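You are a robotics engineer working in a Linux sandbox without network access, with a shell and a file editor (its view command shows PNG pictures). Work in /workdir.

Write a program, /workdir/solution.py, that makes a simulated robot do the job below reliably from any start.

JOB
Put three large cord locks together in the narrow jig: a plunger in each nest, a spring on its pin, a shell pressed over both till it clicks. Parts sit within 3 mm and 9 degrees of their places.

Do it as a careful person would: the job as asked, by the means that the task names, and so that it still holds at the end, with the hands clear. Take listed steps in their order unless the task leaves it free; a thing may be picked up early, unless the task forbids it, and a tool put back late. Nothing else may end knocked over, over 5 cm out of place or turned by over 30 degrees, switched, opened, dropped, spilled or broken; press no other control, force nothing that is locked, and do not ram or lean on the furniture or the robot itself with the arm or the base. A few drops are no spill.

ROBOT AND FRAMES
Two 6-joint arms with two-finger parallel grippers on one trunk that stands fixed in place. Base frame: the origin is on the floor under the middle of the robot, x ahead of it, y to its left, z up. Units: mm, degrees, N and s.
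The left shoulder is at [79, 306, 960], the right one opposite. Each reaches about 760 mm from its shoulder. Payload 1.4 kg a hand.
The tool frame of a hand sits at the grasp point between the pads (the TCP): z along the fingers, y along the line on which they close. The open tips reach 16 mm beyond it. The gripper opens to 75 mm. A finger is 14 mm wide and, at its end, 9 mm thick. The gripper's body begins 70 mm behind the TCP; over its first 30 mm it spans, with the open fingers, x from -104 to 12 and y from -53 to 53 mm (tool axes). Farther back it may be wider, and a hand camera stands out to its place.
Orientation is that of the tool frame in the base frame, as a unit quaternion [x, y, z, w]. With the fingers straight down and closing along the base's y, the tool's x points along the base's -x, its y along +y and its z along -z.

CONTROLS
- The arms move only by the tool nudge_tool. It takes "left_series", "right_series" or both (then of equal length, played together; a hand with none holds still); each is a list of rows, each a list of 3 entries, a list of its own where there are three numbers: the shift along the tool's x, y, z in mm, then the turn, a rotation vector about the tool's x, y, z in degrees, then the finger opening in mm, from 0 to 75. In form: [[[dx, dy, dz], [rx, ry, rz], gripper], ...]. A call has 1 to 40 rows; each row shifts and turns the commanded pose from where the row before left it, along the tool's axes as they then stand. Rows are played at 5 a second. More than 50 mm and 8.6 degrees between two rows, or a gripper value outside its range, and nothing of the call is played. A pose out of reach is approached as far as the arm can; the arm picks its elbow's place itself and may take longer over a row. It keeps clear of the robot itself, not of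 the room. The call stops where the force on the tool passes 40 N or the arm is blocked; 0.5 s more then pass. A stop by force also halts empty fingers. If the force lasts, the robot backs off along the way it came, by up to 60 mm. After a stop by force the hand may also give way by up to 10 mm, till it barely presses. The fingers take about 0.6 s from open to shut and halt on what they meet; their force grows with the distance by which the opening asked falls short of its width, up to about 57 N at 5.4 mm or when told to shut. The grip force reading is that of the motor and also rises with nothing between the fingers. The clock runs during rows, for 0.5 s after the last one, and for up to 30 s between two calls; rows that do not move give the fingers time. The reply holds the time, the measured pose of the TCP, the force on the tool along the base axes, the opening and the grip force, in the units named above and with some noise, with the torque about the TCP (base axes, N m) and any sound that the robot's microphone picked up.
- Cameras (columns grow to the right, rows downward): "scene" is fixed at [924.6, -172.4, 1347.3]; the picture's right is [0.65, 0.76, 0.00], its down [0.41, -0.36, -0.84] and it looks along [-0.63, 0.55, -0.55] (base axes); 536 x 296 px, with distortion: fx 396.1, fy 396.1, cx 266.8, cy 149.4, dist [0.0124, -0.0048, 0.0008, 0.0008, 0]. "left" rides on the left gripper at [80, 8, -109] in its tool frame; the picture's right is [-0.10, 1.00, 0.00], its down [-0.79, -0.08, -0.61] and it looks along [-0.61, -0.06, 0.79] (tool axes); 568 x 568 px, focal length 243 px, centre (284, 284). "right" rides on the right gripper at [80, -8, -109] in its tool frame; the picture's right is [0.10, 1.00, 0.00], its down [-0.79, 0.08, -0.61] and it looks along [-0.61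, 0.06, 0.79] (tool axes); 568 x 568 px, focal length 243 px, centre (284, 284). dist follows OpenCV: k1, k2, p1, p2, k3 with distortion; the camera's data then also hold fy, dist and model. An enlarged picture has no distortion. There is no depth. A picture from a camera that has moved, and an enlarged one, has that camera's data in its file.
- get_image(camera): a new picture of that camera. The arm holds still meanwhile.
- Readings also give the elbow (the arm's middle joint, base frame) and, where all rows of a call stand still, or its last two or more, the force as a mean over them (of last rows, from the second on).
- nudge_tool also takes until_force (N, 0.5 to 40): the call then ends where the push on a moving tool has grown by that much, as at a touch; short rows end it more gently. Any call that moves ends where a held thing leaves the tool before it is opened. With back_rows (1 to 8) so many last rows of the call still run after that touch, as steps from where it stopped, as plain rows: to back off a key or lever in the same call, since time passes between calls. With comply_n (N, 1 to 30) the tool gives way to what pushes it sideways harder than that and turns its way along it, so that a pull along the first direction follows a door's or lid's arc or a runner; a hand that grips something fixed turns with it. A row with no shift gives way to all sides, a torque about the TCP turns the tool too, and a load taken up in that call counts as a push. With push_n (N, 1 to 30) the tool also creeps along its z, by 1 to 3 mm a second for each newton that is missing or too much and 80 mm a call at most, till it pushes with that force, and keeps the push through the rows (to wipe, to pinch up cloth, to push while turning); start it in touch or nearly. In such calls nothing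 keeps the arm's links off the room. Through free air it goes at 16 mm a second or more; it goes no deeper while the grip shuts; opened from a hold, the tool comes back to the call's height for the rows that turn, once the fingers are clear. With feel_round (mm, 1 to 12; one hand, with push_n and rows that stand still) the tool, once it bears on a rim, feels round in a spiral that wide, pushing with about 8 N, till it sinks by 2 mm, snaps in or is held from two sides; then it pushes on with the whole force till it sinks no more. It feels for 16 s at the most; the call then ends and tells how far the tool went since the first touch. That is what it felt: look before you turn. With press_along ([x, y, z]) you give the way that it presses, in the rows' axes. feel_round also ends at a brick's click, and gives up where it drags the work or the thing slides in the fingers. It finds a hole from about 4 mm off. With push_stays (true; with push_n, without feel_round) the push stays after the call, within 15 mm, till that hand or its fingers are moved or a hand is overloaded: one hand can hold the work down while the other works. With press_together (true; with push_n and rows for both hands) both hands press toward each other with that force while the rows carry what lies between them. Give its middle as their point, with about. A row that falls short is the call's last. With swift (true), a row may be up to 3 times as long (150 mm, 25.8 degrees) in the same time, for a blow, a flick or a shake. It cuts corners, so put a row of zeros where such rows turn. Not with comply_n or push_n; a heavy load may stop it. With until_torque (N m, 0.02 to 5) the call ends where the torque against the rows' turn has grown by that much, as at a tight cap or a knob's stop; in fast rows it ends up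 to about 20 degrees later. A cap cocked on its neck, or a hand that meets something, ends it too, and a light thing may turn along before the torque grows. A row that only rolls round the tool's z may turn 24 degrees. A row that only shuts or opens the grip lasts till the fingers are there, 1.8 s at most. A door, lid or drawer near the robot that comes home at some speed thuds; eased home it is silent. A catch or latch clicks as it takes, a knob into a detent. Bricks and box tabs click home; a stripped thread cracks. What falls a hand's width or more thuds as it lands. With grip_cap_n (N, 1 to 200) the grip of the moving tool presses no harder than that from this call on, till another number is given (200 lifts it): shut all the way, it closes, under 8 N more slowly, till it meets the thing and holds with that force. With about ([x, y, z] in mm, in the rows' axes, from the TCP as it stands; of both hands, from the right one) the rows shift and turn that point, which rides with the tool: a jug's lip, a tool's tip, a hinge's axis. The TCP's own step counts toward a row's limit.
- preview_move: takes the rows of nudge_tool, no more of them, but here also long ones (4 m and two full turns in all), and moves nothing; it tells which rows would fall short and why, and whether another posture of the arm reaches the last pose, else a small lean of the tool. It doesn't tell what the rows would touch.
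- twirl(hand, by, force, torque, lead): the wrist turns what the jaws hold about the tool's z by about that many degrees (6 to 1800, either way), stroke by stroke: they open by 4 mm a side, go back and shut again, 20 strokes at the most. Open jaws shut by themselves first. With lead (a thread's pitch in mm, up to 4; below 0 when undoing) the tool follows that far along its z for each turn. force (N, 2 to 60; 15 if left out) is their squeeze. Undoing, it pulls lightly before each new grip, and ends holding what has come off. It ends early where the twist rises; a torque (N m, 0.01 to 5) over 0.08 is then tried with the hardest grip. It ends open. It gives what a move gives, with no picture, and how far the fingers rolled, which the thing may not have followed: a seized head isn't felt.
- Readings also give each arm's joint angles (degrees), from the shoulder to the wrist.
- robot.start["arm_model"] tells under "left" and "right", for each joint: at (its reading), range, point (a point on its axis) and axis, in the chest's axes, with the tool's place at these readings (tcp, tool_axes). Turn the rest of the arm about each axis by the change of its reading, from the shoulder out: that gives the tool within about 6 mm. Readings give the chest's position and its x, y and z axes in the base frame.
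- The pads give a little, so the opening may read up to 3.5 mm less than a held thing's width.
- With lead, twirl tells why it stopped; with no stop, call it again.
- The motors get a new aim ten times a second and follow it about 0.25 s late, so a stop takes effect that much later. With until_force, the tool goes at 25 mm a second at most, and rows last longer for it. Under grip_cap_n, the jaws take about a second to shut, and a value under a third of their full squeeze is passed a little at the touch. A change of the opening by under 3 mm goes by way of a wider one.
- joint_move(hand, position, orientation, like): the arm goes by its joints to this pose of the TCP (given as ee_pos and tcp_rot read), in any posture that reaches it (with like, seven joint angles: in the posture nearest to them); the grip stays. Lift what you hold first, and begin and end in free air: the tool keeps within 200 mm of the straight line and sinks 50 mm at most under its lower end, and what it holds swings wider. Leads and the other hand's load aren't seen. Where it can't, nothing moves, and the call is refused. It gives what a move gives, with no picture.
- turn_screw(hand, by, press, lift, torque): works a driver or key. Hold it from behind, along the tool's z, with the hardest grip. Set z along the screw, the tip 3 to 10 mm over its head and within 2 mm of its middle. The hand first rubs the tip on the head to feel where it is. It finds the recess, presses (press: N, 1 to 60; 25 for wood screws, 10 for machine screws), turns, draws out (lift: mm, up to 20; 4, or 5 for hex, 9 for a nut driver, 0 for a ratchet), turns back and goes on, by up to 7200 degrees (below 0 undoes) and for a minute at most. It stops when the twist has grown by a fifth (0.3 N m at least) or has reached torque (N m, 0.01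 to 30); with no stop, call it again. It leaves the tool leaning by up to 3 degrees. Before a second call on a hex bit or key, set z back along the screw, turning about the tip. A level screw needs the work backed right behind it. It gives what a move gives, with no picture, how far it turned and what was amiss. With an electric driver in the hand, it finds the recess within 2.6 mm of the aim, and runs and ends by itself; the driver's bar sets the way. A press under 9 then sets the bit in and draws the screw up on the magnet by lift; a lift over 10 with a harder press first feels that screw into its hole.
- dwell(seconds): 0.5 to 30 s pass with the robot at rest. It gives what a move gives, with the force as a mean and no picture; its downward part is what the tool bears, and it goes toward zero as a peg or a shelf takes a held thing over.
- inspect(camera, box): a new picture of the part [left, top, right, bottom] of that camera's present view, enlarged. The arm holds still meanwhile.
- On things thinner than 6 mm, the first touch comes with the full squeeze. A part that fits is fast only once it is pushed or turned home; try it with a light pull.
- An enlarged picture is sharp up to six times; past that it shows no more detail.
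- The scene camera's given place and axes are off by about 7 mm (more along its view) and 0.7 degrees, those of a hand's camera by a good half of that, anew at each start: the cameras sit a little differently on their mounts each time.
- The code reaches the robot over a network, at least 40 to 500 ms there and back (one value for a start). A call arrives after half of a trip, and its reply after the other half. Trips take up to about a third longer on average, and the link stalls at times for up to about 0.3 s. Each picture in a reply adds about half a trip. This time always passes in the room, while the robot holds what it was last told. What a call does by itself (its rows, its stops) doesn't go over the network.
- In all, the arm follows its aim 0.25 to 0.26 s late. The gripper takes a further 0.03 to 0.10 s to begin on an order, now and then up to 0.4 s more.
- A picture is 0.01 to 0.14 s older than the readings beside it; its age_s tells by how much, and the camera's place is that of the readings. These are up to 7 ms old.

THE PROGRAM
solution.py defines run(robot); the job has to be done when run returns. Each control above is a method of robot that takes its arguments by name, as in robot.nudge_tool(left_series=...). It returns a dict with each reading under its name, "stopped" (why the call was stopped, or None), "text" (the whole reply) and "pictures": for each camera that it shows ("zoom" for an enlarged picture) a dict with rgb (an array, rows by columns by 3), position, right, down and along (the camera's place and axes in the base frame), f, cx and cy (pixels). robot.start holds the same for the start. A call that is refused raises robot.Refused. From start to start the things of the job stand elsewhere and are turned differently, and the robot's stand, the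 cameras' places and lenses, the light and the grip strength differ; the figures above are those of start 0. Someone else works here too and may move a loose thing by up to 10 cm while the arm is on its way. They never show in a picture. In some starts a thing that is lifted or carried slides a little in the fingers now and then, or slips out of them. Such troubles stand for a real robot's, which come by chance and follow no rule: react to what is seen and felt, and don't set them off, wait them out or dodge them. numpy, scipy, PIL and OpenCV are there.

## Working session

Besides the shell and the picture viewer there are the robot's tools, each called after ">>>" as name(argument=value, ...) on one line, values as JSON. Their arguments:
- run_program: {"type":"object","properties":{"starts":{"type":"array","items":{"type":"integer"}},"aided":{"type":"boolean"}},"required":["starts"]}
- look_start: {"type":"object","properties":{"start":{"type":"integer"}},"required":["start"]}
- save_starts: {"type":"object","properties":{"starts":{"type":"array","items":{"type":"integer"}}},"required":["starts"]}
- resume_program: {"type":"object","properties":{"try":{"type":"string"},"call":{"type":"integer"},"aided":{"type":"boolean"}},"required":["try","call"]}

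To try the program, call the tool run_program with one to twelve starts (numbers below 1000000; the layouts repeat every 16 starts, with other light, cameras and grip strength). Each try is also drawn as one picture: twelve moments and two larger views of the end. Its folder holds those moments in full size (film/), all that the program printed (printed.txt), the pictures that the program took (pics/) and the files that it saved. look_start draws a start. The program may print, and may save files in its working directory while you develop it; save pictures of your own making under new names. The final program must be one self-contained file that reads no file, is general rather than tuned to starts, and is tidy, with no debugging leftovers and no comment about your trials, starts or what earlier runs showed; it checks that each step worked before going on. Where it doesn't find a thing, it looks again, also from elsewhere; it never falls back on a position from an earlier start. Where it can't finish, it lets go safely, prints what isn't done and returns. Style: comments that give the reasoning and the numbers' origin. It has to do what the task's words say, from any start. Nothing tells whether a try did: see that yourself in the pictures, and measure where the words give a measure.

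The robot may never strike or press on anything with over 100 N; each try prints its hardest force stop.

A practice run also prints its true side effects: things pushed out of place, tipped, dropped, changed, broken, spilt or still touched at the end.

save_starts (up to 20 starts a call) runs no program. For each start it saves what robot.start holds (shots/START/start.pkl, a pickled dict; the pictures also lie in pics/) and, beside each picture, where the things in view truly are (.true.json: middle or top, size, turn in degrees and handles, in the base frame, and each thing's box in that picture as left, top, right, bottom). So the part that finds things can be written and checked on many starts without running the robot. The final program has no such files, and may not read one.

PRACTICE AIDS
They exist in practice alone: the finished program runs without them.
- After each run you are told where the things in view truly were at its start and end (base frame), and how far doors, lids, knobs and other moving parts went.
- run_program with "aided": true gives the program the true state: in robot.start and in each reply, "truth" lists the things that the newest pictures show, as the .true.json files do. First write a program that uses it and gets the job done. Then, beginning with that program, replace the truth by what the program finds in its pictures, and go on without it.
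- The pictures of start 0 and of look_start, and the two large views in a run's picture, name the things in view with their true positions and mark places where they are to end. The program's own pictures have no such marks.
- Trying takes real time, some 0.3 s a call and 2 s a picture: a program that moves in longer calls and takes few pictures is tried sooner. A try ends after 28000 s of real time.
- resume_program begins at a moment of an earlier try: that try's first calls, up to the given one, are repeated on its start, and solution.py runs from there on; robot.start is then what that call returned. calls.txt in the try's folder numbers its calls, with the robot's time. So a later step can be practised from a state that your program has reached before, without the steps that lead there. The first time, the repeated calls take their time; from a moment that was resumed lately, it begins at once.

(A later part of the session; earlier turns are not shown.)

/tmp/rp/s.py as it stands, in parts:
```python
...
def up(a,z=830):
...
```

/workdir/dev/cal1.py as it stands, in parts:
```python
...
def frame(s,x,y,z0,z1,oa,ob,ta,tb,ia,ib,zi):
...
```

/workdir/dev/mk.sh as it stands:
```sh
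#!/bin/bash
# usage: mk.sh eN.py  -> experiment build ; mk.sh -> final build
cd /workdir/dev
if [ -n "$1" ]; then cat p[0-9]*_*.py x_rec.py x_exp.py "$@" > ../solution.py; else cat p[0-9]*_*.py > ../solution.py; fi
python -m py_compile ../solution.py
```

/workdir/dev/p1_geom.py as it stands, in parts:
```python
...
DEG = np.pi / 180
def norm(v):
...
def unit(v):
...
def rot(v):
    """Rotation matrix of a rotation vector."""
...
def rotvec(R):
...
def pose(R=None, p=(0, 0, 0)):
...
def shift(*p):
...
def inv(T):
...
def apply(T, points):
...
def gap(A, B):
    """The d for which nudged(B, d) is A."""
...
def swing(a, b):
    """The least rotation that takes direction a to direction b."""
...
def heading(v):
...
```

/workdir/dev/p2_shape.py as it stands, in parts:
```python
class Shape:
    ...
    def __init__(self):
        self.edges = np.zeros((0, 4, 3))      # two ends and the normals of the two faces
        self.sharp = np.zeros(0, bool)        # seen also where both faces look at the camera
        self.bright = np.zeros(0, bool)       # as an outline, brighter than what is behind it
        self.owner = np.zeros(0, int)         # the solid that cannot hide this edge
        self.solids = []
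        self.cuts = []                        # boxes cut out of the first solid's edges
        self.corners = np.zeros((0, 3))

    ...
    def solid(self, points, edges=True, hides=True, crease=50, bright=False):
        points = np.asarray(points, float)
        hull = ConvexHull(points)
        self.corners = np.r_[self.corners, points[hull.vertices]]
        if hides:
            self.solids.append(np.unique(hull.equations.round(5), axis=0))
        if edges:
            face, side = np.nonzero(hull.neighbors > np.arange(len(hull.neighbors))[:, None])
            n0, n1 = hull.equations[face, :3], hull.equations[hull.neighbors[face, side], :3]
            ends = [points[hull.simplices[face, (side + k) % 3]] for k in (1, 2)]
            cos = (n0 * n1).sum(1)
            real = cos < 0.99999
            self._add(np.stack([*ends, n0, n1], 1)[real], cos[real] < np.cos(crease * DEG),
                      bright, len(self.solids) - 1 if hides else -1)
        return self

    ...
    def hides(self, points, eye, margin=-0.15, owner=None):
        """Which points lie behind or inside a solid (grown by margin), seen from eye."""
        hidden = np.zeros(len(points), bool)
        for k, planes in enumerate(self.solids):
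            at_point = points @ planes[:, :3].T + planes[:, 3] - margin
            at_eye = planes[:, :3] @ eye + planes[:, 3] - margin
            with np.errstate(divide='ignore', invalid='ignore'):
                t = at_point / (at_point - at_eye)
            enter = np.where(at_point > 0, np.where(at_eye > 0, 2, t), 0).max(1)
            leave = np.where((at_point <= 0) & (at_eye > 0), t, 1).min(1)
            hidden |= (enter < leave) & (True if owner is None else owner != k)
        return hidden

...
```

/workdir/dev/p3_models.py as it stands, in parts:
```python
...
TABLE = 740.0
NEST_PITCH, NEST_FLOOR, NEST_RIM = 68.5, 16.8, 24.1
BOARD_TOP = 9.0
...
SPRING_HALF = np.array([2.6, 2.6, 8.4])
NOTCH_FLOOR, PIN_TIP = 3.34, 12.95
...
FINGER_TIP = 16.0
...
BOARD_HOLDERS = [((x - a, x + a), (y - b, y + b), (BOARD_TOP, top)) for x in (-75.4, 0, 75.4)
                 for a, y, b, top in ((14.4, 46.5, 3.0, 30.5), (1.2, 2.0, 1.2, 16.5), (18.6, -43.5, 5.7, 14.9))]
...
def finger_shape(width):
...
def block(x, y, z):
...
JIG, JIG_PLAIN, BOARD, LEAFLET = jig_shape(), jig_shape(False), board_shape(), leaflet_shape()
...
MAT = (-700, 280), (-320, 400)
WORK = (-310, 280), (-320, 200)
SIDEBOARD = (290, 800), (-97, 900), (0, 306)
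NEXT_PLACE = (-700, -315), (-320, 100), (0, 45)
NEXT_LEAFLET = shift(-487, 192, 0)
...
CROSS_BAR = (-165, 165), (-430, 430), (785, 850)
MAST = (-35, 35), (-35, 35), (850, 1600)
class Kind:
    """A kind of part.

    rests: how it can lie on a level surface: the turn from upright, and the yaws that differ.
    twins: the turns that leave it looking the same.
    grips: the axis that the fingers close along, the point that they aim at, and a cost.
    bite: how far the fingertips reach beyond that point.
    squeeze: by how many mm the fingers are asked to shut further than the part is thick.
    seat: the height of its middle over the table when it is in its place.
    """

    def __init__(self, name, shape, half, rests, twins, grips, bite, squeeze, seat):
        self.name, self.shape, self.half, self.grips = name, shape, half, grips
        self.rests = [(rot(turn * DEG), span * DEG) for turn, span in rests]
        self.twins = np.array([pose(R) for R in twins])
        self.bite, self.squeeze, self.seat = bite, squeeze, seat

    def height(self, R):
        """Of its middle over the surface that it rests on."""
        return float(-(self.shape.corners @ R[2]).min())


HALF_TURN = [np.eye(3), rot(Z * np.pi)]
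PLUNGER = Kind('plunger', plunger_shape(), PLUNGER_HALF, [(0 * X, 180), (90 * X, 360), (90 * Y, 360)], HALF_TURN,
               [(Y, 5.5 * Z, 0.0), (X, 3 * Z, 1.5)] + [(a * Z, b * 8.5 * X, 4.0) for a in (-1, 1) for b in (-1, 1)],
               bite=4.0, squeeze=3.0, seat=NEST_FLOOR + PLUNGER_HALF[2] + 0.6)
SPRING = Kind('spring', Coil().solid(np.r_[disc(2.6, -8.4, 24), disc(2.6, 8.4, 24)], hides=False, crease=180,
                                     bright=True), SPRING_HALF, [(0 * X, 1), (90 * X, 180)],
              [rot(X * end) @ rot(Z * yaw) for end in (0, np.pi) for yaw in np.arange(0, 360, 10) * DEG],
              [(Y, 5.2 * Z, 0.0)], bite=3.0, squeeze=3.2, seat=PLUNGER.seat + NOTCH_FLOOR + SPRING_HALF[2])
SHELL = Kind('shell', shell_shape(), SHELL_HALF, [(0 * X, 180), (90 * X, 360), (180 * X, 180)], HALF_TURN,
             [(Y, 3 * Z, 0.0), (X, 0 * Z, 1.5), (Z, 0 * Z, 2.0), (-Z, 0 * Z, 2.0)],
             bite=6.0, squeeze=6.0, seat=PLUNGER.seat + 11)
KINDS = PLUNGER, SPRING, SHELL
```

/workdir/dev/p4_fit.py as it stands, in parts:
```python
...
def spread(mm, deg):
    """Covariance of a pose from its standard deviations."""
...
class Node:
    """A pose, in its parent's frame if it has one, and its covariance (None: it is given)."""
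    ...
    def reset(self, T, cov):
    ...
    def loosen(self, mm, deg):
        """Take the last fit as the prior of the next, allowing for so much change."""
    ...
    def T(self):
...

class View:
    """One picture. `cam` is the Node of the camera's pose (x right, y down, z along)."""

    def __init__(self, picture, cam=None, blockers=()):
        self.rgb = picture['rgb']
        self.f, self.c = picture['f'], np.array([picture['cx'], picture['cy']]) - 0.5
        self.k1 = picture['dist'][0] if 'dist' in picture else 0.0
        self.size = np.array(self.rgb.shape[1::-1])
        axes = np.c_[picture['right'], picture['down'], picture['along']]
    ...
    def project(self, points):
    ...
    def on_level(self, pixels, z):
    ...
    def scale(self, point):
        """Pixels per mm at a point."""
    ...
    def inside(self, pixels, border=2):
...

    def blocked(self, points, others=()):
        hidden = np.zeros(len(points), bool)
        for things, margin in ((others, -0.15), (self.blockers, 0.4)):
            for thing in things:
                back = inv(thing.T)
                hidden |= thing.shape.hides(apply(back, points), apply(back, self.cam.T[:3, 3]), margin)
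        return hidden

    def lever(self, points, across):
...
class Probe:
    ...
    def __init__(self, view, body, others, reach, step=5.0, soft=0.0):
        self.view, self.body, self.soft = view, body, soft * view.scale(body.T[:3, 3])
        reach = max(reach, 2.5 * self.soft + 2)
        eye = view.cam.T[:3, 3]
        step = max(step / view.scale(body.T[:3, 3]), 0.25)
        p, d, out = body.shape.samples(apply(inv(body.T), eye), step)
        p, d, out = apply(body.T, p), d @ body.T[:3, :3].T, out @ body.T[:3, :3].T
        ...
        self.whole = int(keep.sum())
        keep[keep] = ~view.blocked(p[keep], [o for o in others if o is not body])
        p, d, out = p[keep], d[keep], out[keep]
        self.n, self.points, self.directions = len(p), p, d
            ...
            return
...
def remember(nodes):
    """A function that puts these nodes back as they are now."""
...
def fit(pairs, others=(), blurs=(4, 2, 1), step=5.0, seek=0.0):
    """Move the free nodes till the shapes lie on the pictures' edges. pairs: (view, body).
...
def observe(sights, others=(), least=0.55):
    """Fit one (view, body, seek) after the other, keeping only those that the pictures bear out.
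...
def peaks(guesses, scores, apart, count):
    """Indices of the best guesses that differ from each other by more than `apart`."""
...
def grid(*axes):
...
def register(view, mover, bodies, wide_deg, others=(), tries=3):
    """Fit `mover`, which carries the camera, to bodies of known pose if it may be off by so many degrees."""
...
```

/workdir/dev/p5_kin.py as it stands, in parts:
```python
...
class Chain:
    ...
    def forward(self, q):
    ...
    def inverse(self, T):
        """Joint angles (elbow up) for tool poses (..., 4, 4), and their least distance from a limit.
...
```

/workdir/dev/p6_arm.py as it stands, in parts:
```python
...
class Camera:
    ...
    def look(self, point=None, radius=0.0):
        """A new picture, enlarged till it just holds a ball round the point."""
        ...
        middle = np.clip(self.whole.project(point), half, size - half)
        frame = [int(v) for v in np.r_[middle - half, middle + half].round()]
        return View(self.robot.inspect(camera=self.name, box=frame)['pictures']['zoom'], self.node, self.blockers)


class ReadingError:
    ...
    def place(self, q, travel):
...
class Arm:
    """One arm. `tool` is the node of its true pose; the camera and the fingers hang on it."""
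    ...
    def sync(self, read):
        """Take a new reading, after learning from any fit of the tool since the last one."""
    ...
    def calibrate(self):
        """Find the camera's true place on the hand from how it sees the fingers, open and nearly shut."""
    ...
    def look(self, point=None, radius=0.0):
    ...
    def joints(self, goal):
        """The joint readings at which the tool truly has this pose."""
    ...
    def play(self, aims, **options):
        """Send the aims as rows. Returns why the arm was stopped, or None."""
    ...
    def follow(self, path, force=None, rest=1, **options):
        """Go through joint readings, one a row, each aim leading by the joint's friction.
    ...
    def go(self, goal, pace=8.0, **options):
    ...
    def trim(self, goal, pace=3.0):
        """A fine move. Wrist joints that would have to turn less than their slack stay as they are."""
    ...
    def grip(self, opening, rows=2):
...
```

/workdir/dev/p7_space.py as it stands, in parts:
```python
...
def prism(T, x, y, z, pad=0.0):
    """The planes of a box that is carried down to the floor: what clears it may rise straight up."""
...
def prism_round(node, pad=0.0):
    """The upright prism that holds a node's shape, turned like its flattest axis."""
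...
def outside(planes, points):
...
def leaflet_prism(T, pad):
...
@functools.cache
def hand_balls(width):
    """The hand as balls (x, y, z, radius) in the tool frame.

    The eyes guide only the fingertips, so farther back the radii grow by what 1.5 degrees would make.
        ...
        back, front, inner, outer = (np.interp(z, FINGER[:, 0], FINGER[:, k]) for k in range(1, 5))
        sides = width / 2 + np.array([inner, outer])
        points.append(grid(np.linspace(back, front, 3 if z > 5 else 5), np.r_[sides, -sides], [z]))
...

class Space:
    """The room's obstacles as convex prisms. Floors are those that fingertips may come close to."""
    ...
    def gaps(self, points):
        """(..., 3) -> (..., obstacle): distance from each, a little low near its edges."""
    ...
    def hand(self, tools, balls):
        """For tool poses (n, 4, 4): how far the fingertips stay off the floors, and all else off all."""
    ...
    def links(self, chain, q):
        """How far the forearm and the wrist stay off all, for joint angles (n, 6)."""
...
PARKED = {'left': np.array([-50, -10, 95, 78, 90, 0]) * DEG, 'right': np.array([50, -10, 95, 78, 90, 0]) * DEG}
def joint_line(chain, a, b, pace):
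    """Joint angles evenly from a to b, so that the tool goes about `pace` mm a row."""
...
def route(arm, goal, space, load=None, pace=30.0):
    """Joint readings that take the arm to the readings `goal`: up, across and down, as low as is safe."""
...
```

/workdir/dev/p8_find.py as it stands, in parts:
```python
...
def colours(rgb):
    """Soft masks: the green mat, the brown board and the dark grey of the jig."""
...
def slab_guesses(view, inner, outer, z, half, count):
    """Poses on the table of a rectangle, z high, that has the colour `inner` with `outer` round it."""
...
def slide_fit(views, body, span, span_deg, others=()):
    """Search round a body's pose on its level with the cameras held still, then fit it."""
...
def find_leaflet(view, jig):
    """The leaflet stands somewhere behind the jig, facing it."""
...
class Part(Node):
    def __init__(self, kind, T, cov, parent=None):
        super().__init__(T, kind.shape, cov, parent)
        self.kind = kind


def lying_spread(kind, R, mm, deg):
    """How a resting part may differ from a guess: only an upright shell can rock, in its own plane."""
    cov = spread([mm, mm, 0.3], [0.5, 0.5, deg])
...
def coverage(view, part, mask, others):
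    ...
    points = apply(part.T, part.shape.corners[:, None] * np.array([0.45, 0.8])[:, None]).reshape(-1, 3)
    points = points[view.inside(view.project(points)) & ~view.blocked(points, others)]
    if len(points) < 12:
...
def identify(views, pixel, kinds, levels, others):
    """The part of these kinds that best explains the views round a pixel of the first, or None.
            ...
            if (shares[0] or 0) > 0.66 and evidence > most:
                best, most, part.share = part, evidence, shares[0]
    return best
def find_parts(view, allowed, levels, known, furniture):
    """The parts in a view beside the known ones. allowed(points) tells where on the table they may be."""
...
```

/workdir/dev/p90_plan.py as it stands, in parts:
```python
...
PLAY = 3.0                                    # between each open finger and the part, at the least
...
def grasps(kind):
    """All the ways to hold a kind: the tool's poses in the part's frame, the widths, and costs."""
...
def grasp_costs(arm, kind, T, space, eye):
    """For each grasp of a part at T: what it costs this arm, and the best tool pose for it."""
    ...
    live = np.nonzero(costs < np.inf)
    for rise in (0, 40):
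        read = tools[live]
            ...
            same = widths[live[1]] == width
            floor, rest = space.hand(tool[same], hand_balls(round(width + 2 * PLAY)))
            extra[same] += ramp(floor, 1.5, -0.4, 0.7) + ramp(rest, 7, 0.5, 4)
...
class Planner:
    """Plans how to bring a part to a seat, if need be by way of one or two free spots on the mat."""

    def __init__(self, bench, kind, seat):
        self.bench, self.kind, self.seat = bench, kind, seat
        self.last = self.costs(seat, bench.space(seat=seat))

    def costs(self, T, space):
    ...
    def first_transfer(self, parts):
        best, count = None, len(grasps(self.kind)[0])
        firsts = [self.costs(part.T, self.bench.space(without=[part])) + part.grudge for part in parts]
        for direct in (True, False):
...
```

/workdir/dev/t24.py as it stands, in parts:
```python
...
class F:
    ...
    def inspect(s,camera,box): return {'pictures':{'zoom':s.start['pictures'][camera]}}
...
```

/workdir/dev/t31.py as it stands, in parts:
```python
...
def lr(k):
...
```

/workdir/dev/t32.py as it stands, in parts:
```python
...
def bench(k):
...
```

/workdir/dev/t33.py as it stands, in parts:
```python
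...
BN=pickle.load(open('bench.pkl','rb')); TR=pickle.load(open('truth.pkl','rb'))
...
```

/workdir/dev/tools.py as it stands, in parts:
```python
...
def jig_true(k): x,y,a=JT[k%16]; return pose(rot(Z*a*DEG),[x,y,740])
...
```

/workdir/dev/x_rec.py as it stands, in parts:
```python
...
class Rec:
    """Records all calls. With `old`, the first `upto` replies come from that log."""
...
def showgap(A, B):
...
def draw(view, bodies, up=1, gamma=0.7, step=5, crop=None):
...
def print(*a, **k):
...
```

```bash
cd /workdir/dev; python - <<'E'
s=open('p90_plan.py').read()
s=s.replace("for rise in (0, 40):","for rise in (40, 0):")
s=s.replace("hand_balls(round(width + 2 * PLAY))","hand_balls(width, PLAY)")
s=s.replace('''    def __init__(self, bench, kind, seat):
        self.bench, self.kind, self.seat = bench, kind, seat
        self.last = self.costs(seat, bench.space(seat=seat))
''','''    def __init__(self, bench, kind, nest):
        self.bench, self.kind, self.seat = bench, kind, bench.seat(kind, nest)
        self.last = self.costs(self.seat @ shift(kind.drop * Z), bench.space(nest=nest))
''')
s=s.replace("+ part.grudge for part in parts]","+ part.doubt for part in parts]")
open('p90_plan.py','w').write(s)

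s=open('p7_space.py').read()
s=s.replace('''def hand_balls(width):
    """The hand as balls (x, y, z, radius) in the tool frame.
''','''def hand_balls(width, play=0.0):
    """The hand as balls (x, y, z, radius) in the tool frame, as each finger opens by `play` from a width.
''')
s=s.replace("sides = width / 2 + np.array([inner, outer])","sides = width / 2 + np.unique([inner, inner + play, outer + play])")
open('p7_space.py','w').write(s)

s=open('p3_models.py').read()
s=s.replace('''    seat: the height of its middle over the table when it is in its place.
''','''    seat: the height of its middle over the table when it is in its place.
    drop: how far above that place it is let go.
''').replace("bite, squeeze, seat):","bite, squeeze, seat, drop=0.0):").replace("self.bite, self.squeeze, self.seat = bite, squeeze, seat","self.bite, self.squeeze, self.seat, self.drop = bite, squeeze, seat, drop")
s=s.replace("seat=PLUNGER.seat + NOTCH_FLOOR + SPRING_HALF[2])","seat=PLUNGER.seat + NOTCH_FLOOR + SPRING_HALF[2],\n              drop=3.0)")
open('p3_models.py','w').write(s)

s=open('p4_fit.py').read()
s=s.replace('''    def blocked(self, points, others=()):
        hidden = np.zeros(len(points), bool)
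        for things, margin in ((others, -0.15), (self.blockers, 0.4)):
            for thing in things:
                back = inv(thing.T)
                hidden |= thing.shape.hides(apply(back, points), apply(back, self.cam.T[:3, 3]), margin)
        return hidden
''','''    def blocked(self, points, others=(), own=None):
        return hidden(points, self.cam.T[:3, 3], [o for o in others if o is not own and o not in self.blockers]) | \\
            hidden(points, self.cam.T[:3, 3], [b for b in self.blockers if b is not own], 0.4)
''')
s=s.replace('''class View:''','''def hidden(points, eye, things, margin=-0.15):
    result = np.zeros(len(points), bool)
    for thing in things:
        back = inv(thing.T)
        result |= thing.shape.hides(apply(back, points), apply(back, eye), margin)
    return result


class View:''')
s=s.replace("view.blocked(p[keep], [o for o in others if o is not body])","view.blocked(p[keep], others, body)")
open('p4_fit.py','w').write(s)

s=open('p2_shape.py').read()
s=s.replace('''            self.solids.append(np.unique(hull.equations.round(5), axis=0))
''','''            self.solids.append(np.unique(hull.equations.round(5), axis=0))
            middle = (points.min(0) + points.max(0)) / 2
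            self.balls.append((middle, np.linalg.norm(points - middle, axis=1).max()))
''')
s=s.replace("        self.solids = []\n","        self.solids, self.balls = [], []      # each solid's planes, and a ball that holds it\n")
s=s.replace('''        for k, planes in enumerate(self.solids):
            at_point = points @ planes[:, :3].T + planes[:, 3] - margin
''','''        rays = unit(points - eye)
        for k, (planes, (middle, radius)) in enumerate(zip(self.solids, self.balls)):
            near = (middle - eye) @ (middle - eye) - (rays @ (middle - eye)) ** 2 < (radius + 1) ** 2
            if owner is not None:
                near &= owner != k
            if not near.any():
                continue
            at_point = points[near] @ planes[:, :3].T + planes[:, 3] - margin
''')
s=s.replace("            hidden |= (enter < leave) & (True if owner is None else owner != k)","            hidden[near] |= enter < leave")
open('p2_shape.py','w').write(s)

s=open('p8_find.py').read()
s=s.replace('''        self.kind = kind

''','''        self.kind = kind
        self.nest = None                      # its number, once the part is in its place
        self.doubt = 0.0                      # a cost that lets other parts go first

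''',1)
s=s.replace("best, most, part.share = part, evidence, shares[0]","best, most, part.doubt = part, evidence, 12 * max(0.9 - shares[0], 0)\n                part.share = shares")
s=s.replace("points = points[view.inside(view.project(points)) & ~view.blocked(points, others)]","points = points[view.inside(view.project(points)) & ~view.blocked(points, others, part)]")
open('p8_find.py','w').write(s)

s=open('p6_arm.py').read()
s=s.replace('''        return View(self.robot.inspect(camera=self.name, box=frame)['pictures']['zoom'], self.node, self.blockers)
''','''        return View(self.enlarged(frame), self.node, self.blockers)

    def enlarged(self, frame):
        return self.robot.inspect(camera=self.name, box=[int(v) for v in frame])['pictures']['zoom']

    def scan(self, points, fineness):
        """Enlarged pictures, joined into one, that show these points at up to so many pixels per mm."""
        size, uv = self.whole.size, self.whole.project(points)
        tile = np.round(size / np.clip(fineness / self.whole.scale(points.mean(0)), 1.5, 6))
        # Neighbours overlap by two pixels, as the whole picture is slightly distorted.
        cells = np.unique((uv - uv.min(0)) // (tile - 2), axis=0)
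        corners = np.unique(np.clip(np.floor(uv.min(0)) + cells * (tile - 2), 0, size - tile), axis=0)
        pictures = [self.enlarged(np.r_[corner, corner + tile]) for corner in corners]
        first = pictures[0]
        places = np.round([[first['cx'] - p['cx'], first['cy'] - p['cy']] for p in pictures]).astype(int)
        places -= places.min(0)
        height, width = first['rgb'].shape[:2]
        rgb = np.empty((*(places.max(0)[::-1] + (height, width)), 3), np.uint8)
        rgb[:] = np.median(np.concatenate([p['rgb'][::8, ::8] for p in pictures]), (0, 1))
        for (u, v), p in zip(places, pictures):
            rgb[v:v + height, u:u + width] = p['rgb']
        return View(dict(first, rgb=rgb, cx=first['cx'] + places[0, 0], cy=first['cy'] + places[0, 1]),
                    self.node, self.blockers)
''')
s=s.replace("        frame = [int(v) for v in np.r_[middle - half, middle + half].round()]\n        return View(self.enlarged(frame),","        return View(self.enlarged(np.r_[middle - half, middle + half].round()),")
open('p6_arm.py','w').write(s)
E
cat > p91_bench.py <<'E'
# ----------------------------------------------------------------------------
# The robot's picture of its work place. All poses are reckoned from the jig's.
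# ----------------------------------------------------------------------------
class Unfinished(Exception):
    """The job cannot go on."""


class Mishap(Exception):
    """A step has not worked: look again and try anew."""


class Bench:
    def __init__(self, robot):
        self.arms = [Arm(robot, hand) for hand in ('left', 'right')]
        self.scene = Camera(robot, 'scene', Node(View(robot.start['pictures']['scene']).read))
        self.blockers = [Node(np.eye(4), block(*b)) for b in (CROSS_BAR, MAST)]
        self.blockers += [n for arm in self.arms for n in (arm.body, arm.limbs)]
        for camera in (self.scene, *(arm.camera for arm in self.arms)):
            camera.blockers = self.blockers
        self.jig = self.board = self.leaflet = None
        self.parts = []

    def survey(self):
        for arm in self.arms:
            arm.calibrate()
            arm.follow(joint_line(arm.chain, arm.q, PARKED[arm.hand], 35))
        whole = self.scene.look()
        if not self.find_jig(self.scene, whole):
            raise Unfinished('the jig was not found')
        self.blockers += [Node(self.jig.T, block(*SIDEBOARD)), Node(self.jig.T @ NEXT_LEAFLET, LEAFLET)]
        self.anchor()
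        support, self.leaflet = find_leaflet(whole, self.jig.T)
        print('leaflet', round(support, 2), showgap(inv(self.jig.T) @ self.leaflet.T, np.eye(4)))
        self.blockers.append(self.leaflet)
        self.search(lambda: all(len(self.loose(kind)) >= 3 for kind in KINDS), 4)

    def find_jig(self, camera, whole):
        """The brown board stands out best. The jig is about 138 mm behind it."""
        green, brown, _ = colours(whole.rgb)
        for guess in slab_guesses(whole, brown, green, TABLE + BOARD_TOP, (110, 64), 3):
            view, found = camera.look(guess[:3, 3] + TABLE * Z, 170), []
            for turn in HALF_TURN:
                board = on_level(shift(0, 0, TABLE) @ guess @ pose(turn), BOARD)
                support = slide_fit([view], board, 30, 8)
                jig = on_level(board.T @ shift(0, 138, 0), JIG_PLAIN)
                found.append((support + slide_fit([view], jig, 45, 10, [board]), board, jig))
            support, self.board, self.jig = max(found, key=lambda f: f[0])
            if support > 1.3:
                return True
        return False

    def anchor(self):
        """Settle the scene camera, the jig and the board together; from then on they are given."""
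        cam, jig, board = self.scene.node, self.jig, self.board
        cam.reset(cam.local, spread(8, 0.8))
        jig.shape = JIG
        views = [self.scene.look(T[:3, 3], 70) for T in (jig.T, board.T)]
        pairs = [(v, b) for v in views for b in (board, jig)]
        fit(pairs, blurs=(4, 3, 2, 1))
        jig.reset(jig.local, None)
        fit(pairs, blurs=(2, 1))
        for node in (cam, board):
            node.reset(node.local, None)

    # --- What is where ------------------------------------------------------
    @property
    def things(self):
        return [self.jig, self.board, *self.parts]

    def loose(self, kind):
        return [p for p in self.parts if p.kind is kind and p.nest is None]

    def seated(self, kind, nest):
        return next((p for p in self.parts if p.kind is kind and p.nest == nest), None)

    def seat(self, kind, nest):
        """Where a part belongs: the spring and the shell go by the plunger, which has a little play."""
        plunger = None if kind is PLUNGER else self.seated(PLUNGER, nest)
        if plunger:
            return plunger.T @ shift(0, 0, kind.seat - PLUNGER.seat)
        return self.jig.T @ shift((nest - 1) * NEST_PITCH, 0, kind.seat)

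    def levels(self, point, margin):
        """The heights of the surfaces that lie within a margin of being under a point."""
        found, covered = [], False
        for thing, half, top in ((self.board, (110, 64), BOARD_TOP), (self.jig, (105, 26), NEST_FLOOR)):
            beyond = (np.abs(apply(inv(thing.T), point)[:2]) - half).max()
            found += [TABLE + top] * bool(beyond < margin)
            covered |= beyond < -margin
        return found + [TABLE] * (not covered)

    def allowed(self, points):
        """Where on the table a part of this job may lie."""
        return ((outside(prism(self.jig.T, *WORK, (0, 99)), points) < 0)
                & (outside(leaflet_prism(self.leaflet.T, 8), points * [1, 1, 0] + TABLE * Z) > 0))

    def space(self, without=(), nest=None):
        """The obstacles. Fingertips may come as close to the parts in `nest` as to the jig."""
        J, B = self.jig.T, self.board.T
        parts = [p for p in self.parts if p not in without]
        floors = [prism(J, *MAT, (0, 0)), prism(B, (-110, 110), (-64, 64), (0, BOARD_TOP)),
                  prism(J, (-105, 105), (-26, 26), (0, NEST_FLOOR)), prism(J, (-128, 128), (-12, 12), (0, 6))]
        floors += [prism(J, (x - 19.7, x + 19.7), (-7.2, 7.2), (0, NEST_RIM)) for x in NEST_PITCH * np.arange(-1, 2)]
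        floors += [prism_round(p) for p in parts if nest is not None and p.nest == nest]
        others = [prism_round(p) for p in parts if nest is None or p.nest != nest]
        others += [prism(B, *holder) for holder in BOARD_HOLDERS]
        # What was not measured closely gets a margin.
        others += [leaflet_prism(self.leaflet.T, 12), leaflet_prism(J @ NEXT_LEAFLET, 12), prism(J, *SIDEBOARD, 15),
                   prism(J, *NEXT_PLACE, 5), prism(np.eye(4), *CROSS_BAR, 10)]
        return Space(floors, others)

    def spots(self, step, inset):
        return apply(self.jig.T, grid(*[np.arange(low + inset, high - inset, step) for low, high in WORK], [1.0]))

    def free_spots(self):
        """A dozen places on the mat, well apart, where a part can be set down in the scene camera's sight."""
        spots = self.spots(15, 50)
        room = self.space().gaps(spots)[:, 1:].min(1)
        seen = self.scene.whole.inside(self.scene.whole.project(spots), 12) & ~hidden(
            spots, self.scene.node.T[:3, 3], [self.jig, self.board, *self.blockers[:2], *self.blockers[6:]])
        merit = np.minimum(room, 90) - 30 * ~seen - 0.05 * np.linalg.norm(spots - self.jig.T[:3, 3], axis=1)
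        spots, merit = spots[room > 33], merit[room > 33]
        return [spots[k] - Z for k in peaks(spots, merit, 70, 12)]

    # --- Looking ------------------------------------------------------------
    def travel(self, arm, q, held=None):
        """Go to joint readings, with the other arm out of the way."""
        for other in self.arms:
            if other is not arm and np.abs(other.q - PARKED[other.hand]).max() > 5 * DEG:
                self.drive(other, PARKED[other.hand])
        self.drive(arm, q, held)

    def drive(self, arm, q, held=None):
        path = route(arm, q, self.space(), held)
        if path is None:
            raise Mishap('no clear way')
        if arm.follow(path) or norm(gap(arm.chain.forward(q), arm.read)[:3]) > 20:
            raise Mishap('the arm did not get there: ' + arm.heard)

    def vantage(self, target, arms, merit=lambda eye: 0.0):
        """Bring a hand's camera to where it looks down on a point past its fingers, and fix its pose."""
        options, space = [], self.space()
        for arm in arms:
            toward = heading(arm.chain.points[0] - target)
            views = grid([230, 290, 370, 470, 580], [28, 40, 52], [-70, -45, -20, 0, 20, 45, 70])
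            tools = []
            for far, slant, side in views:
                R = rot(Z * (toward + side * DEG)) @ rot(Y * slant * DEG)
                tool = R @ rot(X * np.pi) @ rot(Y * 12 * DEG)
                tools.append(pose(tool, target + far * R[:, 2] - tool @ arm.given_mount[:3, 3]))
            q, room = arm.chain.inverse(np.array(tools))
            clear = np.minimum(np.min(space.hand(np.array(tools), hand_balls(60)), 0), space.links(arm.chain, q))
            for k in np.nonzero((room > 6 * DEG) & (q[:, 2] > 40 * DEG) & (clear > 35))[0]:
                eye = apply(tools[k], arm.given_mount[:3, 3])
                options.append((merit(eye) - views[k] @ [1 / 300, 0, 0] - abs(views[k, 2]) / 400
                                - 0.2 * (not arm.error.places), arm, q[k]))
        if not options:
            raise Mishap('no place to look from')
        _, arm, q = max(options, key=lambda o: o[0])
        self.travel(arm, q)
        self.fix(arm)
        return arm

    def fix(self, arm):
        """Find the hand's true pose from a whole picture of the jig and the board."""
        view = arm.look()
        restore = remember([arm.tool])
        # Before the first fix the readings may be 6 degrees off, later under 2.
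        support = register(view, arm.tool, [self.jig, self.board], 2 if arm.error.places else 7, self.parts,
                           1 if arm.error.places else 3)
        print('  fix', arm.hand, round(support, 2), showgap(arm.tool.T, arm.tool.prior))
        if support < 0.72:
            restore()
        arm.sync(arm.read)
        return support >= 0.72

    def introduce(self, arm):
        """An arm does no fine work before its readings have been checked against the jig."""
        for x in (0, 80, -80):
            if not arm.error.places:
                self.vantage(apply(self.jig.T, [x, -70, 0]), [arm])
        if not arm.error.places:
            raise Mishap('the hand did not find the jig')

    def note(self, view):
        found = find_parts(view, self.allowed, self.levels, self.parts, [self.jig, self.board])
        for p in found:
            print('  found', p.kind.name, apply(inv(self.jig.T), p.T[:3, 3]).round(1), p.T[:3, 3].round(), 'up', p.T[2, :3].round(1), np.round(p.share, 2))
        self.parts += found

    def search(self, enough, tries):
        """Look for loose parts with the scene camera, then with the hands where that one cannot see."""
        spots = self.spots(10, 0)
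        spots = spots[self.allowed(spots)]
        spots[:, 2] = [self.levels(s, 0)[0] + 4 for s in spots]

        def shown(view):
            return view.inside(view.project(spots)) & ~view.blocked(spots, self.things)

        self.scene.whole.blockers = self.blockers
        seen = shown(self.scene.whole)
        self.note(self.scene.scan(np.r_[spots[seen], spots[seen] + 30 * Z], 3.0))
        # A spring is easily missed against the jig and the board, and most parts lie near them.
        nearness = np.exp(-(np.linalg.norm(spots - apply(self.jig.T, [0, -60, 0]), axis=1) / 220) ** 2)
        chance = nearness * np.where(seen, 0.04 + 0.2 * (self.space().gaps(spots)[:, 1:3].min(1) < 20), 1)
        close = np.linalg.norm(spots[:, None] - spots[None, ::3], axis=2) < 100
        for _ in range(tries):
            if enough():
                return
            k = (chance @ close).argmax()
            near = close[:, k]
            try:
                arm = self.vantage(spots[::3][k], self.arms, lambda eye: 3 * np.average(
                    ~hidden(spots[near], eye, [*self.things, self.leaflet]), weights=chance[near]))
                if not arm.error.places:
                    self.introduce(arm)
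                    continue
                whole = arm.camera.whole
                view = arm.camera.scan(spots[near & whole.inside(whole.project(spots))], 3.2)
                self.note(view)
                chance[shown(view)] *= 0.15
            except Mishap as trouble:
                print('  search:', trouble)
            chance[near] *= 0.4


E
cat o0.txt | cut -c1-170
```

```text
(no output)
```

```bash
cd /workdir/dev; python - <<'E'
s=open('p91_bench.py').read()
s=s.replace("            camera.blockers = self.blockers\n","            camera.blockers = camera.whole.blockers = self.blockers\n").replace("        self.scene.whole.blockers = self.blockers\n","")
open('p91_bench.py','w').write(s)
E
cat > p92_job.py <<'E'
# ----------------------------------------------------------------------------
# Taking and placing.
# ----------------------------------------------------------------------------
def miss(goal, actual, point=(0, 0, 0)):
    """How far a point (mm) and the turn (degrees) are off, in the goal's axes."""
    D = inv(goal) @ actual
    return np.r_[apply(D, point) - point, rotvec(D[:3, :3]) / DEG]


def nearest_twin(kind, T, like):
    twins = T @ kind.twins
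    return twins[(twins[:, :3, :3] * like[:3, :3]).sum((1, 2)).argmax()]


# Where a part pauses on its way down: mm over its place, and how far its lower end may be off there
# (x, y, z in mm, then degrees). The limits are about half of what the chamfers take up.
STAGES = {
    PLUNGER: [(10.0, (1.0, 0.7, 1.3, 2.0, 2.5, 2.0))],
    SPRING: [(12.3, (0.6, 0.6, 1.2, 4.0, 5.0, 180))],
    SHELL: [(26.0, (2.0, 0.6, 1.3, 2.0, 3.0, 2.0)), (17.0, (1.0, 0.6, 1.3, 2.0, 2.5, 1.5))],
}


class Job:
    def __init__(self, robot):
        self.bench = Bench(robot)
        self.arm = self.held = None

    def watch(self, bodies, seek=2.0):
        """Look with the hand's camera and the scene camera, and fit the hand and these bodies anew."""
        bench, arm = self.bench, self.arm
        middle = np.mean([apply(arm.tool.T, FINGER_TIP * Z)] + [b.T[:3, 3] for b in bodies], 0)
        own, scene = arm.look(middle, 45), bench.scene.look(middle, 40)
        for body in bodies:
            if body is self.held:
                # It may slide and turn between the pads, but hardly any other way.
                body.loosen([0.4, 0.03, 0.4], [0.1, 1.5, 0.1])
            else:
                body.loosen([0.15, 0.15, 0.03], 0.5)
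        sights = [(own, bench.jig, seek), (own, bench.board, seek), (scene, arm.body, seek)]
        sights += [(view, body, seek) for body in bodies for view in (scene, own)]
        result = observe(sights, bench.things)
        print('    watch', self.bench.scene.robot.n, ' '.join('-' if r is None else f'{r:.2f}' for r in result), '| tool', showgap(arm.tool.T, arm.tool.prior),
              *[f'| {b.kind.name} {showgap(b.local, b.prior)}' for b in bodies])
        shot(self.bench.scene.robot.n, [own, scene], [bench.jig, bench.board, arm.body, *bodies])
        return {body: max(r or 0 for r in result[3 + 2 * k:5 + 2 * k]) for k, body in enumerate(bodies)}

    def settle(self, goal, error, limits, bodies, tries=6):
        """Move to goal(), look and correct, till error() is within the limits."""
        arm = self.arm
        for k in range(tries):
            far = norm(gap(goal(), arm.tool.T)[:3])
            if arm.go(goal(), 5) if far > 4 else arm.trim(goal()):
                raise Mishap('the hand was stopped: ' + arm.heard)
            seen = self.watch(bodies)
            print('   miss', error().round(1), 'was', round(far, 1), 'F', arm.reply[arm.hand + '_ft_force'])
            if min(seen.values()) == 0:
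                raise Mishap('a part is not where it should be')
            # The joints' slack is of the order of the limits, so these widen a little with each try.
            if (np.abs(error()) < np.array(limits) * (1 + 0.12 * k)).all():
                return
        raise Mishap('the hand did not settle')

    def confirm(self, part):
        """Identify a part anew, from close by and from two sides. Returns it, or None if it is not there."""
        bench, arm = self.bench, self.arm
        bench.fix(arm)
        own, scene = arm.look(part.T[:3, 3], 55), bench.scene.look(part.T[:3, 3], 40)
        bench.parts.remove(part)
        observe([(own, bench.jig, 2), (own, bench.board, 2), (scene, arm.body, 3)], bench.things)
        arm.sync(arm.read)
        kinds = [SPRING] if part.kind is SPRING else [PLUNGER, SHELL]
        found = identify([own, scene], own.project(part.T[:3, 3]), kinds, bench.levels, bench.things)
        if found is None:
            shot(bench.scene.robot.n, [own, scene], [bench.jig, bench.board, arm.body, part])
            bench.note(own)
            return None
        bench.parts.append(found)
        observe([(own, found, 0), (scene, found, 0)], bench.things)
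        print('  confirm', bench.scene.robot.n, found.kind.name, found.share, showgap(nearest_twin(found.kind, found.T, part.T), part.T))
        shot(bench.scene.robot.n, [own, scene], [bench.jig, bench.board, arm.body, found])
        return found

    def grasp_pose(self, move):
        costs, tools = grasp_costs(move.arm, move.part.kind, move.part.T, self.bench.space(without=[move.part]),
                                   self.bench.scene.node.T[:3, 3])
        return costs[move.key], tools[move.key]

    def pick(self, move):
        """Take the part. Returns False if it turns out to lie otherwise than the plan has it."""
        bench, arm, part, kind = self.bench, move.arm, move.part, move.part.kind
        self.arm, width = arm, grasps(kind)[1][move.key]
        bench.introduce(arm)
        cost, tool = self.grasp_pose(move)
        lowest = apply(tool, finger_shape(width).corners)[:, 2].min()
        over = apply(part.T, kind.shape.corners)[:, 2].max() - lowest
        arm.opening = width + 12
        bench.travel(arm, arm.joints(shift(0, 0, over + 22) @ tool))
        move.part = self.confirm(part)
        if move.part is None or move.part.kind is not kind:
            return False
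        change = miss(part.T, nearest_twin(kind, move.part.T, part.T))
        part, (now, tool) = move.part, self.grasp_pose(move)
        if norm(change[:3]) > 8 or norm(change[3:]) > 15 or not now < cost + 2:
            return False
        key, space = inv(part.T) @ tool, bench.space(without=[part])
        play = max(p for p in (PLAY, 4.5, 6.0)
                   if p == PLAY or space.hand(tool[None], hand_balls(width, p))[1][0] > 4)
        arm.opening = width + 2 * play
        slack = 1.0 if kind is SPRING else 1.5
        for height, limits in ((over + 3, (2.5, play - 2, 2.5, 4, 5, 4)), (0, (slack, 1.3, slack, 3, 4, 3))):
            def goal():
                return shift(0, 0, height) @ part.T @ key
            self.settle(goal, lambda: miss(goal(), arm.tool.T, 12 * Z), limits, [part])
        before = inv(arm.tool.T) @ part.T
        arm.grip(width - kind.squeeze, 3)
        print('  grip', arm.width, arm.reply[arm.hand + '_grip_force'])
        if not width - kind.squeeze + 0.8 < arm.width < width + 1.5:
            raise Mishap('the grip is not as wide as the part')
        # The pads centre the part and square it up.
        axis = inv(grasps(kind)[0][move.key])[1, :3] if False else np.linalg.inv(key)[1, :3]
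        held = pose(swing(before[:3, :3] @ axis, Y) @ before[:3, :3], before[:3, 3] * [1, 0, 1])
        part.parent, self.held = arm.tool, part
        part.reset(held, spread([1.0, 0.2, 1.0], [1.0, 3.0, 1.0]))
        if arm.go(shift(0, 0, over + 12) @ arm.tool.T, 6):
            raise Mishap('the lift was stopped: ' + arm.heard)
        if not self.watch([part], 3)[part]:
            raise Mishap('the part is not in the hand')
        return True

    def place(self, target, nest):
        """Bring the held part down on a free spot (nest is None) or into its place, and let go."""
        bench, arm, part, kind = self.bench, self.arm, self.held, self.held.kind
        below = [p for p in bench.parts if nest is not None and p.nest == nest]
        stages = STAGES[kind] if nest is not None else [(4.0, (6, 6, 1.5, 2.5, 2.5, 180))]
        twin = inv(target) @ self.best_twin(target, nest)

        def seat():
            return (target if nest is None else bench.seat(kind, nest)) @ twin

        def goal():
            return shift(0, 0, height) @ seat() @ inv(part.local)

        def error():
            # In level axes, at the part's lower end.
            level = pose(seat()[:3, :3] @ twin[:3, :3].T if nest is not None else None, seat()[:3, 3] + height * Z)
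            return miss(level, part.T @ inv(seat()) @ shift(0, 0, -height) @ level, -kind.height(seat()[:3, :3]) * Z)

        height = stages[0][0] + 14
        bench.travel(arm, arm.joints(goal()), part)
        bench.fix(arm)
        self.watch([*below, part], 4)
        for height, limits in stages:
            self.settle(goal, error, limits, [*below, part])
        if nest is not None and kind is SHELL:
            self.press(nest, below)
        else:
            height = kind.drop - 0.5 if nest is not None else -0.5
            self.settle(goal, error, (2.5, 2.5, 2.0, 9, 9, 180), [*below, part], 2)
        self.let_go()
        part.nest = nest
        self.watch([*below, part], 3)
        if nest is not None:
            print('  seated', miss(bench.seat(kind, nest), nearest_twin(kind, part.T, bench.seat(kind, nest))).round(1))

    def best_twin(self, target, nest):
        """Of the target's twins, the one that the hand reaches best with the part as it holds it."""
        kind, key = self.held.kind, self.key
        space = self.bench.space(without=[self.held], nest=nest)
        raised = shift(0, 0, kind.drop if nest is not None else 0)
        costs, tools = grasp_costs(self.arm, kind, raised @ target, space, self.bench.scene.node.T[:3, 3])
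        return nearest_twin(kind, target, tools[key] @ self.held.local)

    def press(self, nest, below):
        arm = self.arm
        arm.grip(0, 3)
        for k in range(14):
            stopped = arm.play([shift(0, 0, -1.25 * (i + 1)) @ arm.aim for i in range(2)])
            self.watch([below[0], self.held])
            print('   press', k, miss(below[0].T, nearest_twin(SHELL, self.held.T, below[0].T)).round(1), arm.reply[arm.hand + '_ft_force'], arm.heard.split('\n')[0][:150], [l for l in arm.heard.split('\n') if 'ound' in l or 'lick' in l])
            if stopped or 'lick' in arm.heard:
                break

    def let_go(self):
        arm, part = self.arm, self.held
        arm.grip(arm.width + 10, 3)
        T = part.T
        part.parent, self.held = None, None
        part.reset(T, spread([1, 1, 2], 3))
        lowest = apply(arm.tool.T, finger_shape(arm.width).corners)[:, 2].min()
        arm.go(shift(0, 0, apply(T, part.shape.corners)[:, 2].max() - lowest + 14) @ arm.tool.T, 6)

    def step(self, kind, nest):
        bench = self.bench
        for _ in range(8):
            if not bench.loose(kind):
                bench.search(lambda: bench.loose(kind), 6)
            t0 = _time.process_time()
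            move = Planner(bench, kind, nest).first_transfer(bench.loose(kind))
            if move is None:
                raise Unfinished(f'no way was found to bring a {kind.name} to nest {nest + 1}')
            print(f'{kind.name} {nest}: t={bench.scene.robot.t:.0f} call {bench.scene.robot.n} {move.arm.hand} cost {move.cost:.1f} final {move.final} from', move.part.T[:3, 3].round(), 'axis', grasps(kind)[0][move.key][:3, 1], 'along', grasps(kind)[0][move.key][:3, 2], f'cpu {_time.process_time() - t0:.1f}')
            self.key = move.key
            if self.pick(move):
                self.place(move.target, nest if move.final else None)
                if move.final:
                    return


E
sed -i 's/axis = inv(grasps(kind)\[0\]\[move.key\])\[1, :3\] if False else np.linalg.inv(key)\[1, :3\]/axis = key[:3, 1]/' p92_job.py
cat >> x_rec.py <<'E'
def shot(n, views, bodies):
    ims = [draw(v, bodies, step=6) for v in views]; h = max(i.shape[0] for i in ims)
    ims = [cv2.resize(i[:, 120:416] if i.shape[0] < 400 else i, (h, h), interpolation=cv2.INTER_CUBIC) for i in ims]
    im = np.hstack(ims); cv2.putText(im, str(n), (4, 22), 0, .8, (255, 0, 255), 2)
    cv2.imwrite(f'w{n:04d}.jpg', im[..., ::-1])
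E
cat > e8.py <<'E'
def run(robot,old=None):
    R=Rec(robot,old); job=Job(R)
    try:
        job.bench.survey()
        for kind in KINDS: job.step(kind,0)
    except (Mishap,Unfinished) as e: print('END',repr(e))
    except Exception: print(_tb.format_exc())
E
./mk.sh e8.py; cat o0.txt | cut -c1-170
```

```text
(no output)
```

```bash
cd /workdir/dev; export OMP_NUM_THREADS=1; cat > t36.py <<'E'
from t33 import *
class Fake:
    def __init__(s,st): s.start=st
def world(k):
    st,L=lr(k); b=BN[k]; B=Bench(Fake(st)); J=b['jig']; C=J@inv(jig_true(k))
    B.scene.node.reset(b['cam'],None); B.jig=Node(J,JIG); B.board=Node(b['board'],BOARD); B.leaflet=Node(b['leaflet'],LEAFLET)
    B.blockers+=[Node(J,block(*SIDEBOARD)),Node(J@NEXT_LEAFLET,LEAFLET),B.leaflet]
    for a in B.arms: a.sync(a.chain.forward(PARKED[a.hand]))
    for t in TR[k]:
        kind=[x for x in KINDS if x.name in t['name']][0]; Rz=rot(Z*t['yaw']*DEG); c=np.array(t['centre'])
        rest=np.eye(3) if t['tilt']<20 else rot(Y*np.pi/2) if kind is PLUNGER and c[2]>754 else rot(X*np.pi/2)
        if t['tilt']>20 and kind is SPRING: Rz=rot(Z*(t['yaw']+90)*DEG)
        c[2]=(749 if t['foot_top_z'][0]>745 else 740)+kind.height(rest); B.parts.append(Part(kind,C@pose(Rz@rest,c),spread(1,1)))
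    return B
def tilt(T): return np.arcsin(-T[2,0])/DEG
def play(B,order,verbose=True):
    tot=0
    for kind,nest in order:
        for _ in range(4):
            t0=time.time(); P=Planner(B,kind,nest); m=P.first_transfer(B.loose(kind))
            if m is None: print('  NO PLAN',kind.name,nest,'last',P.last.min(),[round(P.costs(p.T,B.space(without=[p])).min(),1) for p in B.loose(kind)]); B.loose(kind)[0].reset(P.seat,None); B.loose(kind)[0].nest=nest; break
            eye=B.scene.node.T[:3,3]; c1,t1=grasp_costs(m.arm,kind,m.part.T,B.space(without=[m.part]),eye); c2,t2=grasp_costs(m.arm,kind,m.target@shift(kind.drop*Z*m.final),B.space(without=[m.part],nest=nest if m.final else None),eye)
            ax='xyz'[np.abs(grasps(kind)[0][m.key][:3,1]).argmax()]
            print(f'{kind.name[:2]}{nest}{"" if m.final else "*"}:{m.arm.hand[0]}{ax} {tilt(t1[m.key]):.0f}/{tilt(t2[m.key]):.0f} {c1[m.key]:.1f}+{c2[m.key]:.1f}'+(f' [{time.time()-t0:.0f}s]' if time.time()-t0>3 else ''),end=' | ')
            m.part.reset(m.target,spread(1,1))
            if m.final: m.part.nest=nest; break
    print()
LEAF=[(k,0) for k in KINDS]+[(k,n) for k in KINDS for n in(1,2)]
if __name__=='__main__':
  for k in map(int,sys.argv[1:]):
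    print(k,end=': '); play(world(k),LEAF)
E
time python t36.py 0 1 2 3 4 5 6 7; cat o0.txt | cut -c1-170
```

```text
Still running in the background as job /tmp/bash_jobs.1000/5ccdcd292258 (pid 4092).
```

```bash
cat /tmp/bash_jobs.1000/5ccdcd292258/stdout; cat /workdir/dev/o0.txt | cut -c1-170; ps aux --sort=-%cpu | head -5 | cut -c1-150
```

```text
2 spr MISS [] 12 5.3
3 plu  ['she 0.95', 'plu 0.95', 'BAD spr 0.84 [-2.   5.1 -5.4] t90'] 9 16.9
5 plu  ['plu 0.93', 'plu 0.92', 'BAD plu 0.68 [ 1.8 -3.9  1.3] t90', 'spr 0.97'] 4 8.3
7 plu  ['BAD plu 0.94 [-2.1  2.3 -0.6] t0'] 3 6.3
8 spr  ['she 1.00', 'plu 0.98', 'spr 0.96 [1.2 1.4 0.4] t0', 'BAD spr 0.78 [-3.3  5.8 -5.4] t90'] 7 6.5
8 spr  ['spr 0.96', 'spr 0.95 [1.1 1.1 0.4] t0', 'spr 0.94', 'BAD spr 0.91 [-12.5   9.6  -5.4] t90'] 14 11.2
8 she  ['she 0.99', 'spr 0.96', 'BAD spr 0.90 [-3.5  5.7 -5.4] t90'] 9 4.9
9 plu  ['plu 0.84', 'BAD plu 0.76 [ 1.6 -3.4  3.3] t90', 'spr 0.99'] 3 9.4
9 she  ['she 0.98', 'spr 0.90', 'BAD spr 0.98 [-2.  12.7 -8.6] t0'] 10 3.9
9 spr MISS ['she 0.97', 'BAD plu 0.74 [-2.6  7.9 -8.8] t90', 'spr 0.83', 'BAD spr 0.86 [-2.  12.5 -8.6] t0'] 17 12.4
9 spr  ['plu 0.84', 'BAD plu 0.79 [ 1.7 -3.7  3.3] t90', 'spr 0.98 [-0.4  0.2  0.4] t0'] 7 12.3
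11 plu MISS ['BAD plu 0.94 [ 8.1  9.4 -9.6] t0'] 31 9.8
11 spr  ['plu 0.96', 'spr 0.99 [0.4 0.8 0.4] t0', 'BAD spr 0.86 [6.6 5.  0.4] t0'] 4 4.8
12 plu  ['plu 0.93', 'BAD spr 0.90 [55.7 63.9 -0.4] t90'] 8 14.3
12 spr MISS ['plu 0.92'] 0 0.9
time 646.3707010746002
USER       PID %CPU %MEM    VSZ   RSS TTY      STAT START   TIME COMMAND
root      3826  0.6  0.0      0     0 ?        I    09:07   0:09 [kdamond.0]
root         1  0.5  0.3  68000 13692 ?        S<Ll 07:01   0:49 /process_api --firecracker-init --addr 0.0.0.0:2024 --max-ws-buffer-size 32768 --bloc
```

```bash
kill -- -$(cat /tmp/bash_jobs.1000/5ccdcd292258/pid); cd /workdir/dev; export OMP_NUM_THREADS=1; cat > t35.py <<'E'
from t36 import *
import cProfile,pstats
B=world(0); sp=B.space(); eye=B.scene.node.T[:3,3]; print(len(sp.planes),hand_balls(6.,3.).shape,[len(grasps(k)[0]) for k in KINDS])
def f():
  for p in B.parts:
    t0=time.time(); c,t=grasp_costs(B.arms[0],p.kind,p.T,B.space(without=[p]),eye); print(p.kind.name,(c<np.inf).sum(),c.min().round(1),round(time.time()-t0,3))
cProfile.run("f()",'prof')
pstats.Stats('prof').sort_stats('tottime').print_stats(8)
E
timeout 300 python t35.py | cut -c1-130
```

```text
30 (517, 4) [1120, 200, 720]
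plunger 21 3.8 0.198
plunger 57 0.1 0.128
spring 54 0.0 1.214
plunger 8 3.8 0.025
spring 40 0.0 0.945
shell 11 3.5 0.036
shell 19 2.0 0.083
shell 63 0.0 0.069
spring 68 0.0 1.058
Mon Dec 21 09:33:12 2026    prof

         60367 function calls in 3.757 seconds

   Ordered by: internal time
   List reduced from 191 to 8 due to restriction <8>

   ncalls  tottime  percall  cumtime  percall filename:lineno(function)
      186    2.283    0.012    2.283    0.012 /workdir/dev/p7_space.py:56(<genexpr>)
       31    0.706    0.023    2.990    0.096 {built-in method _functools.reduce}
       13    0.375    0.029    3.440    0.265 /workdir/dev/p7_space.py:58(hand)
     1246    0.091    0.000    0.091    0.000 {method 'reduce' of 'numpy.ufunc' objects}
        9    0.031    0.003    3.724    0.414 /workdir/dev/p90_plan.py:35(grasp_costs)
       72    0.028    0.000    0.072    0.001 /workdir/dev/p2_shape.py:20(solid)
       27    0.026    0.001    0.053    0.002 /workdir/dev/p5_kin.py:62(inverse)
     1338    0.018    0.000    0.018    0.000 {built-in method numpy.asarray}
```

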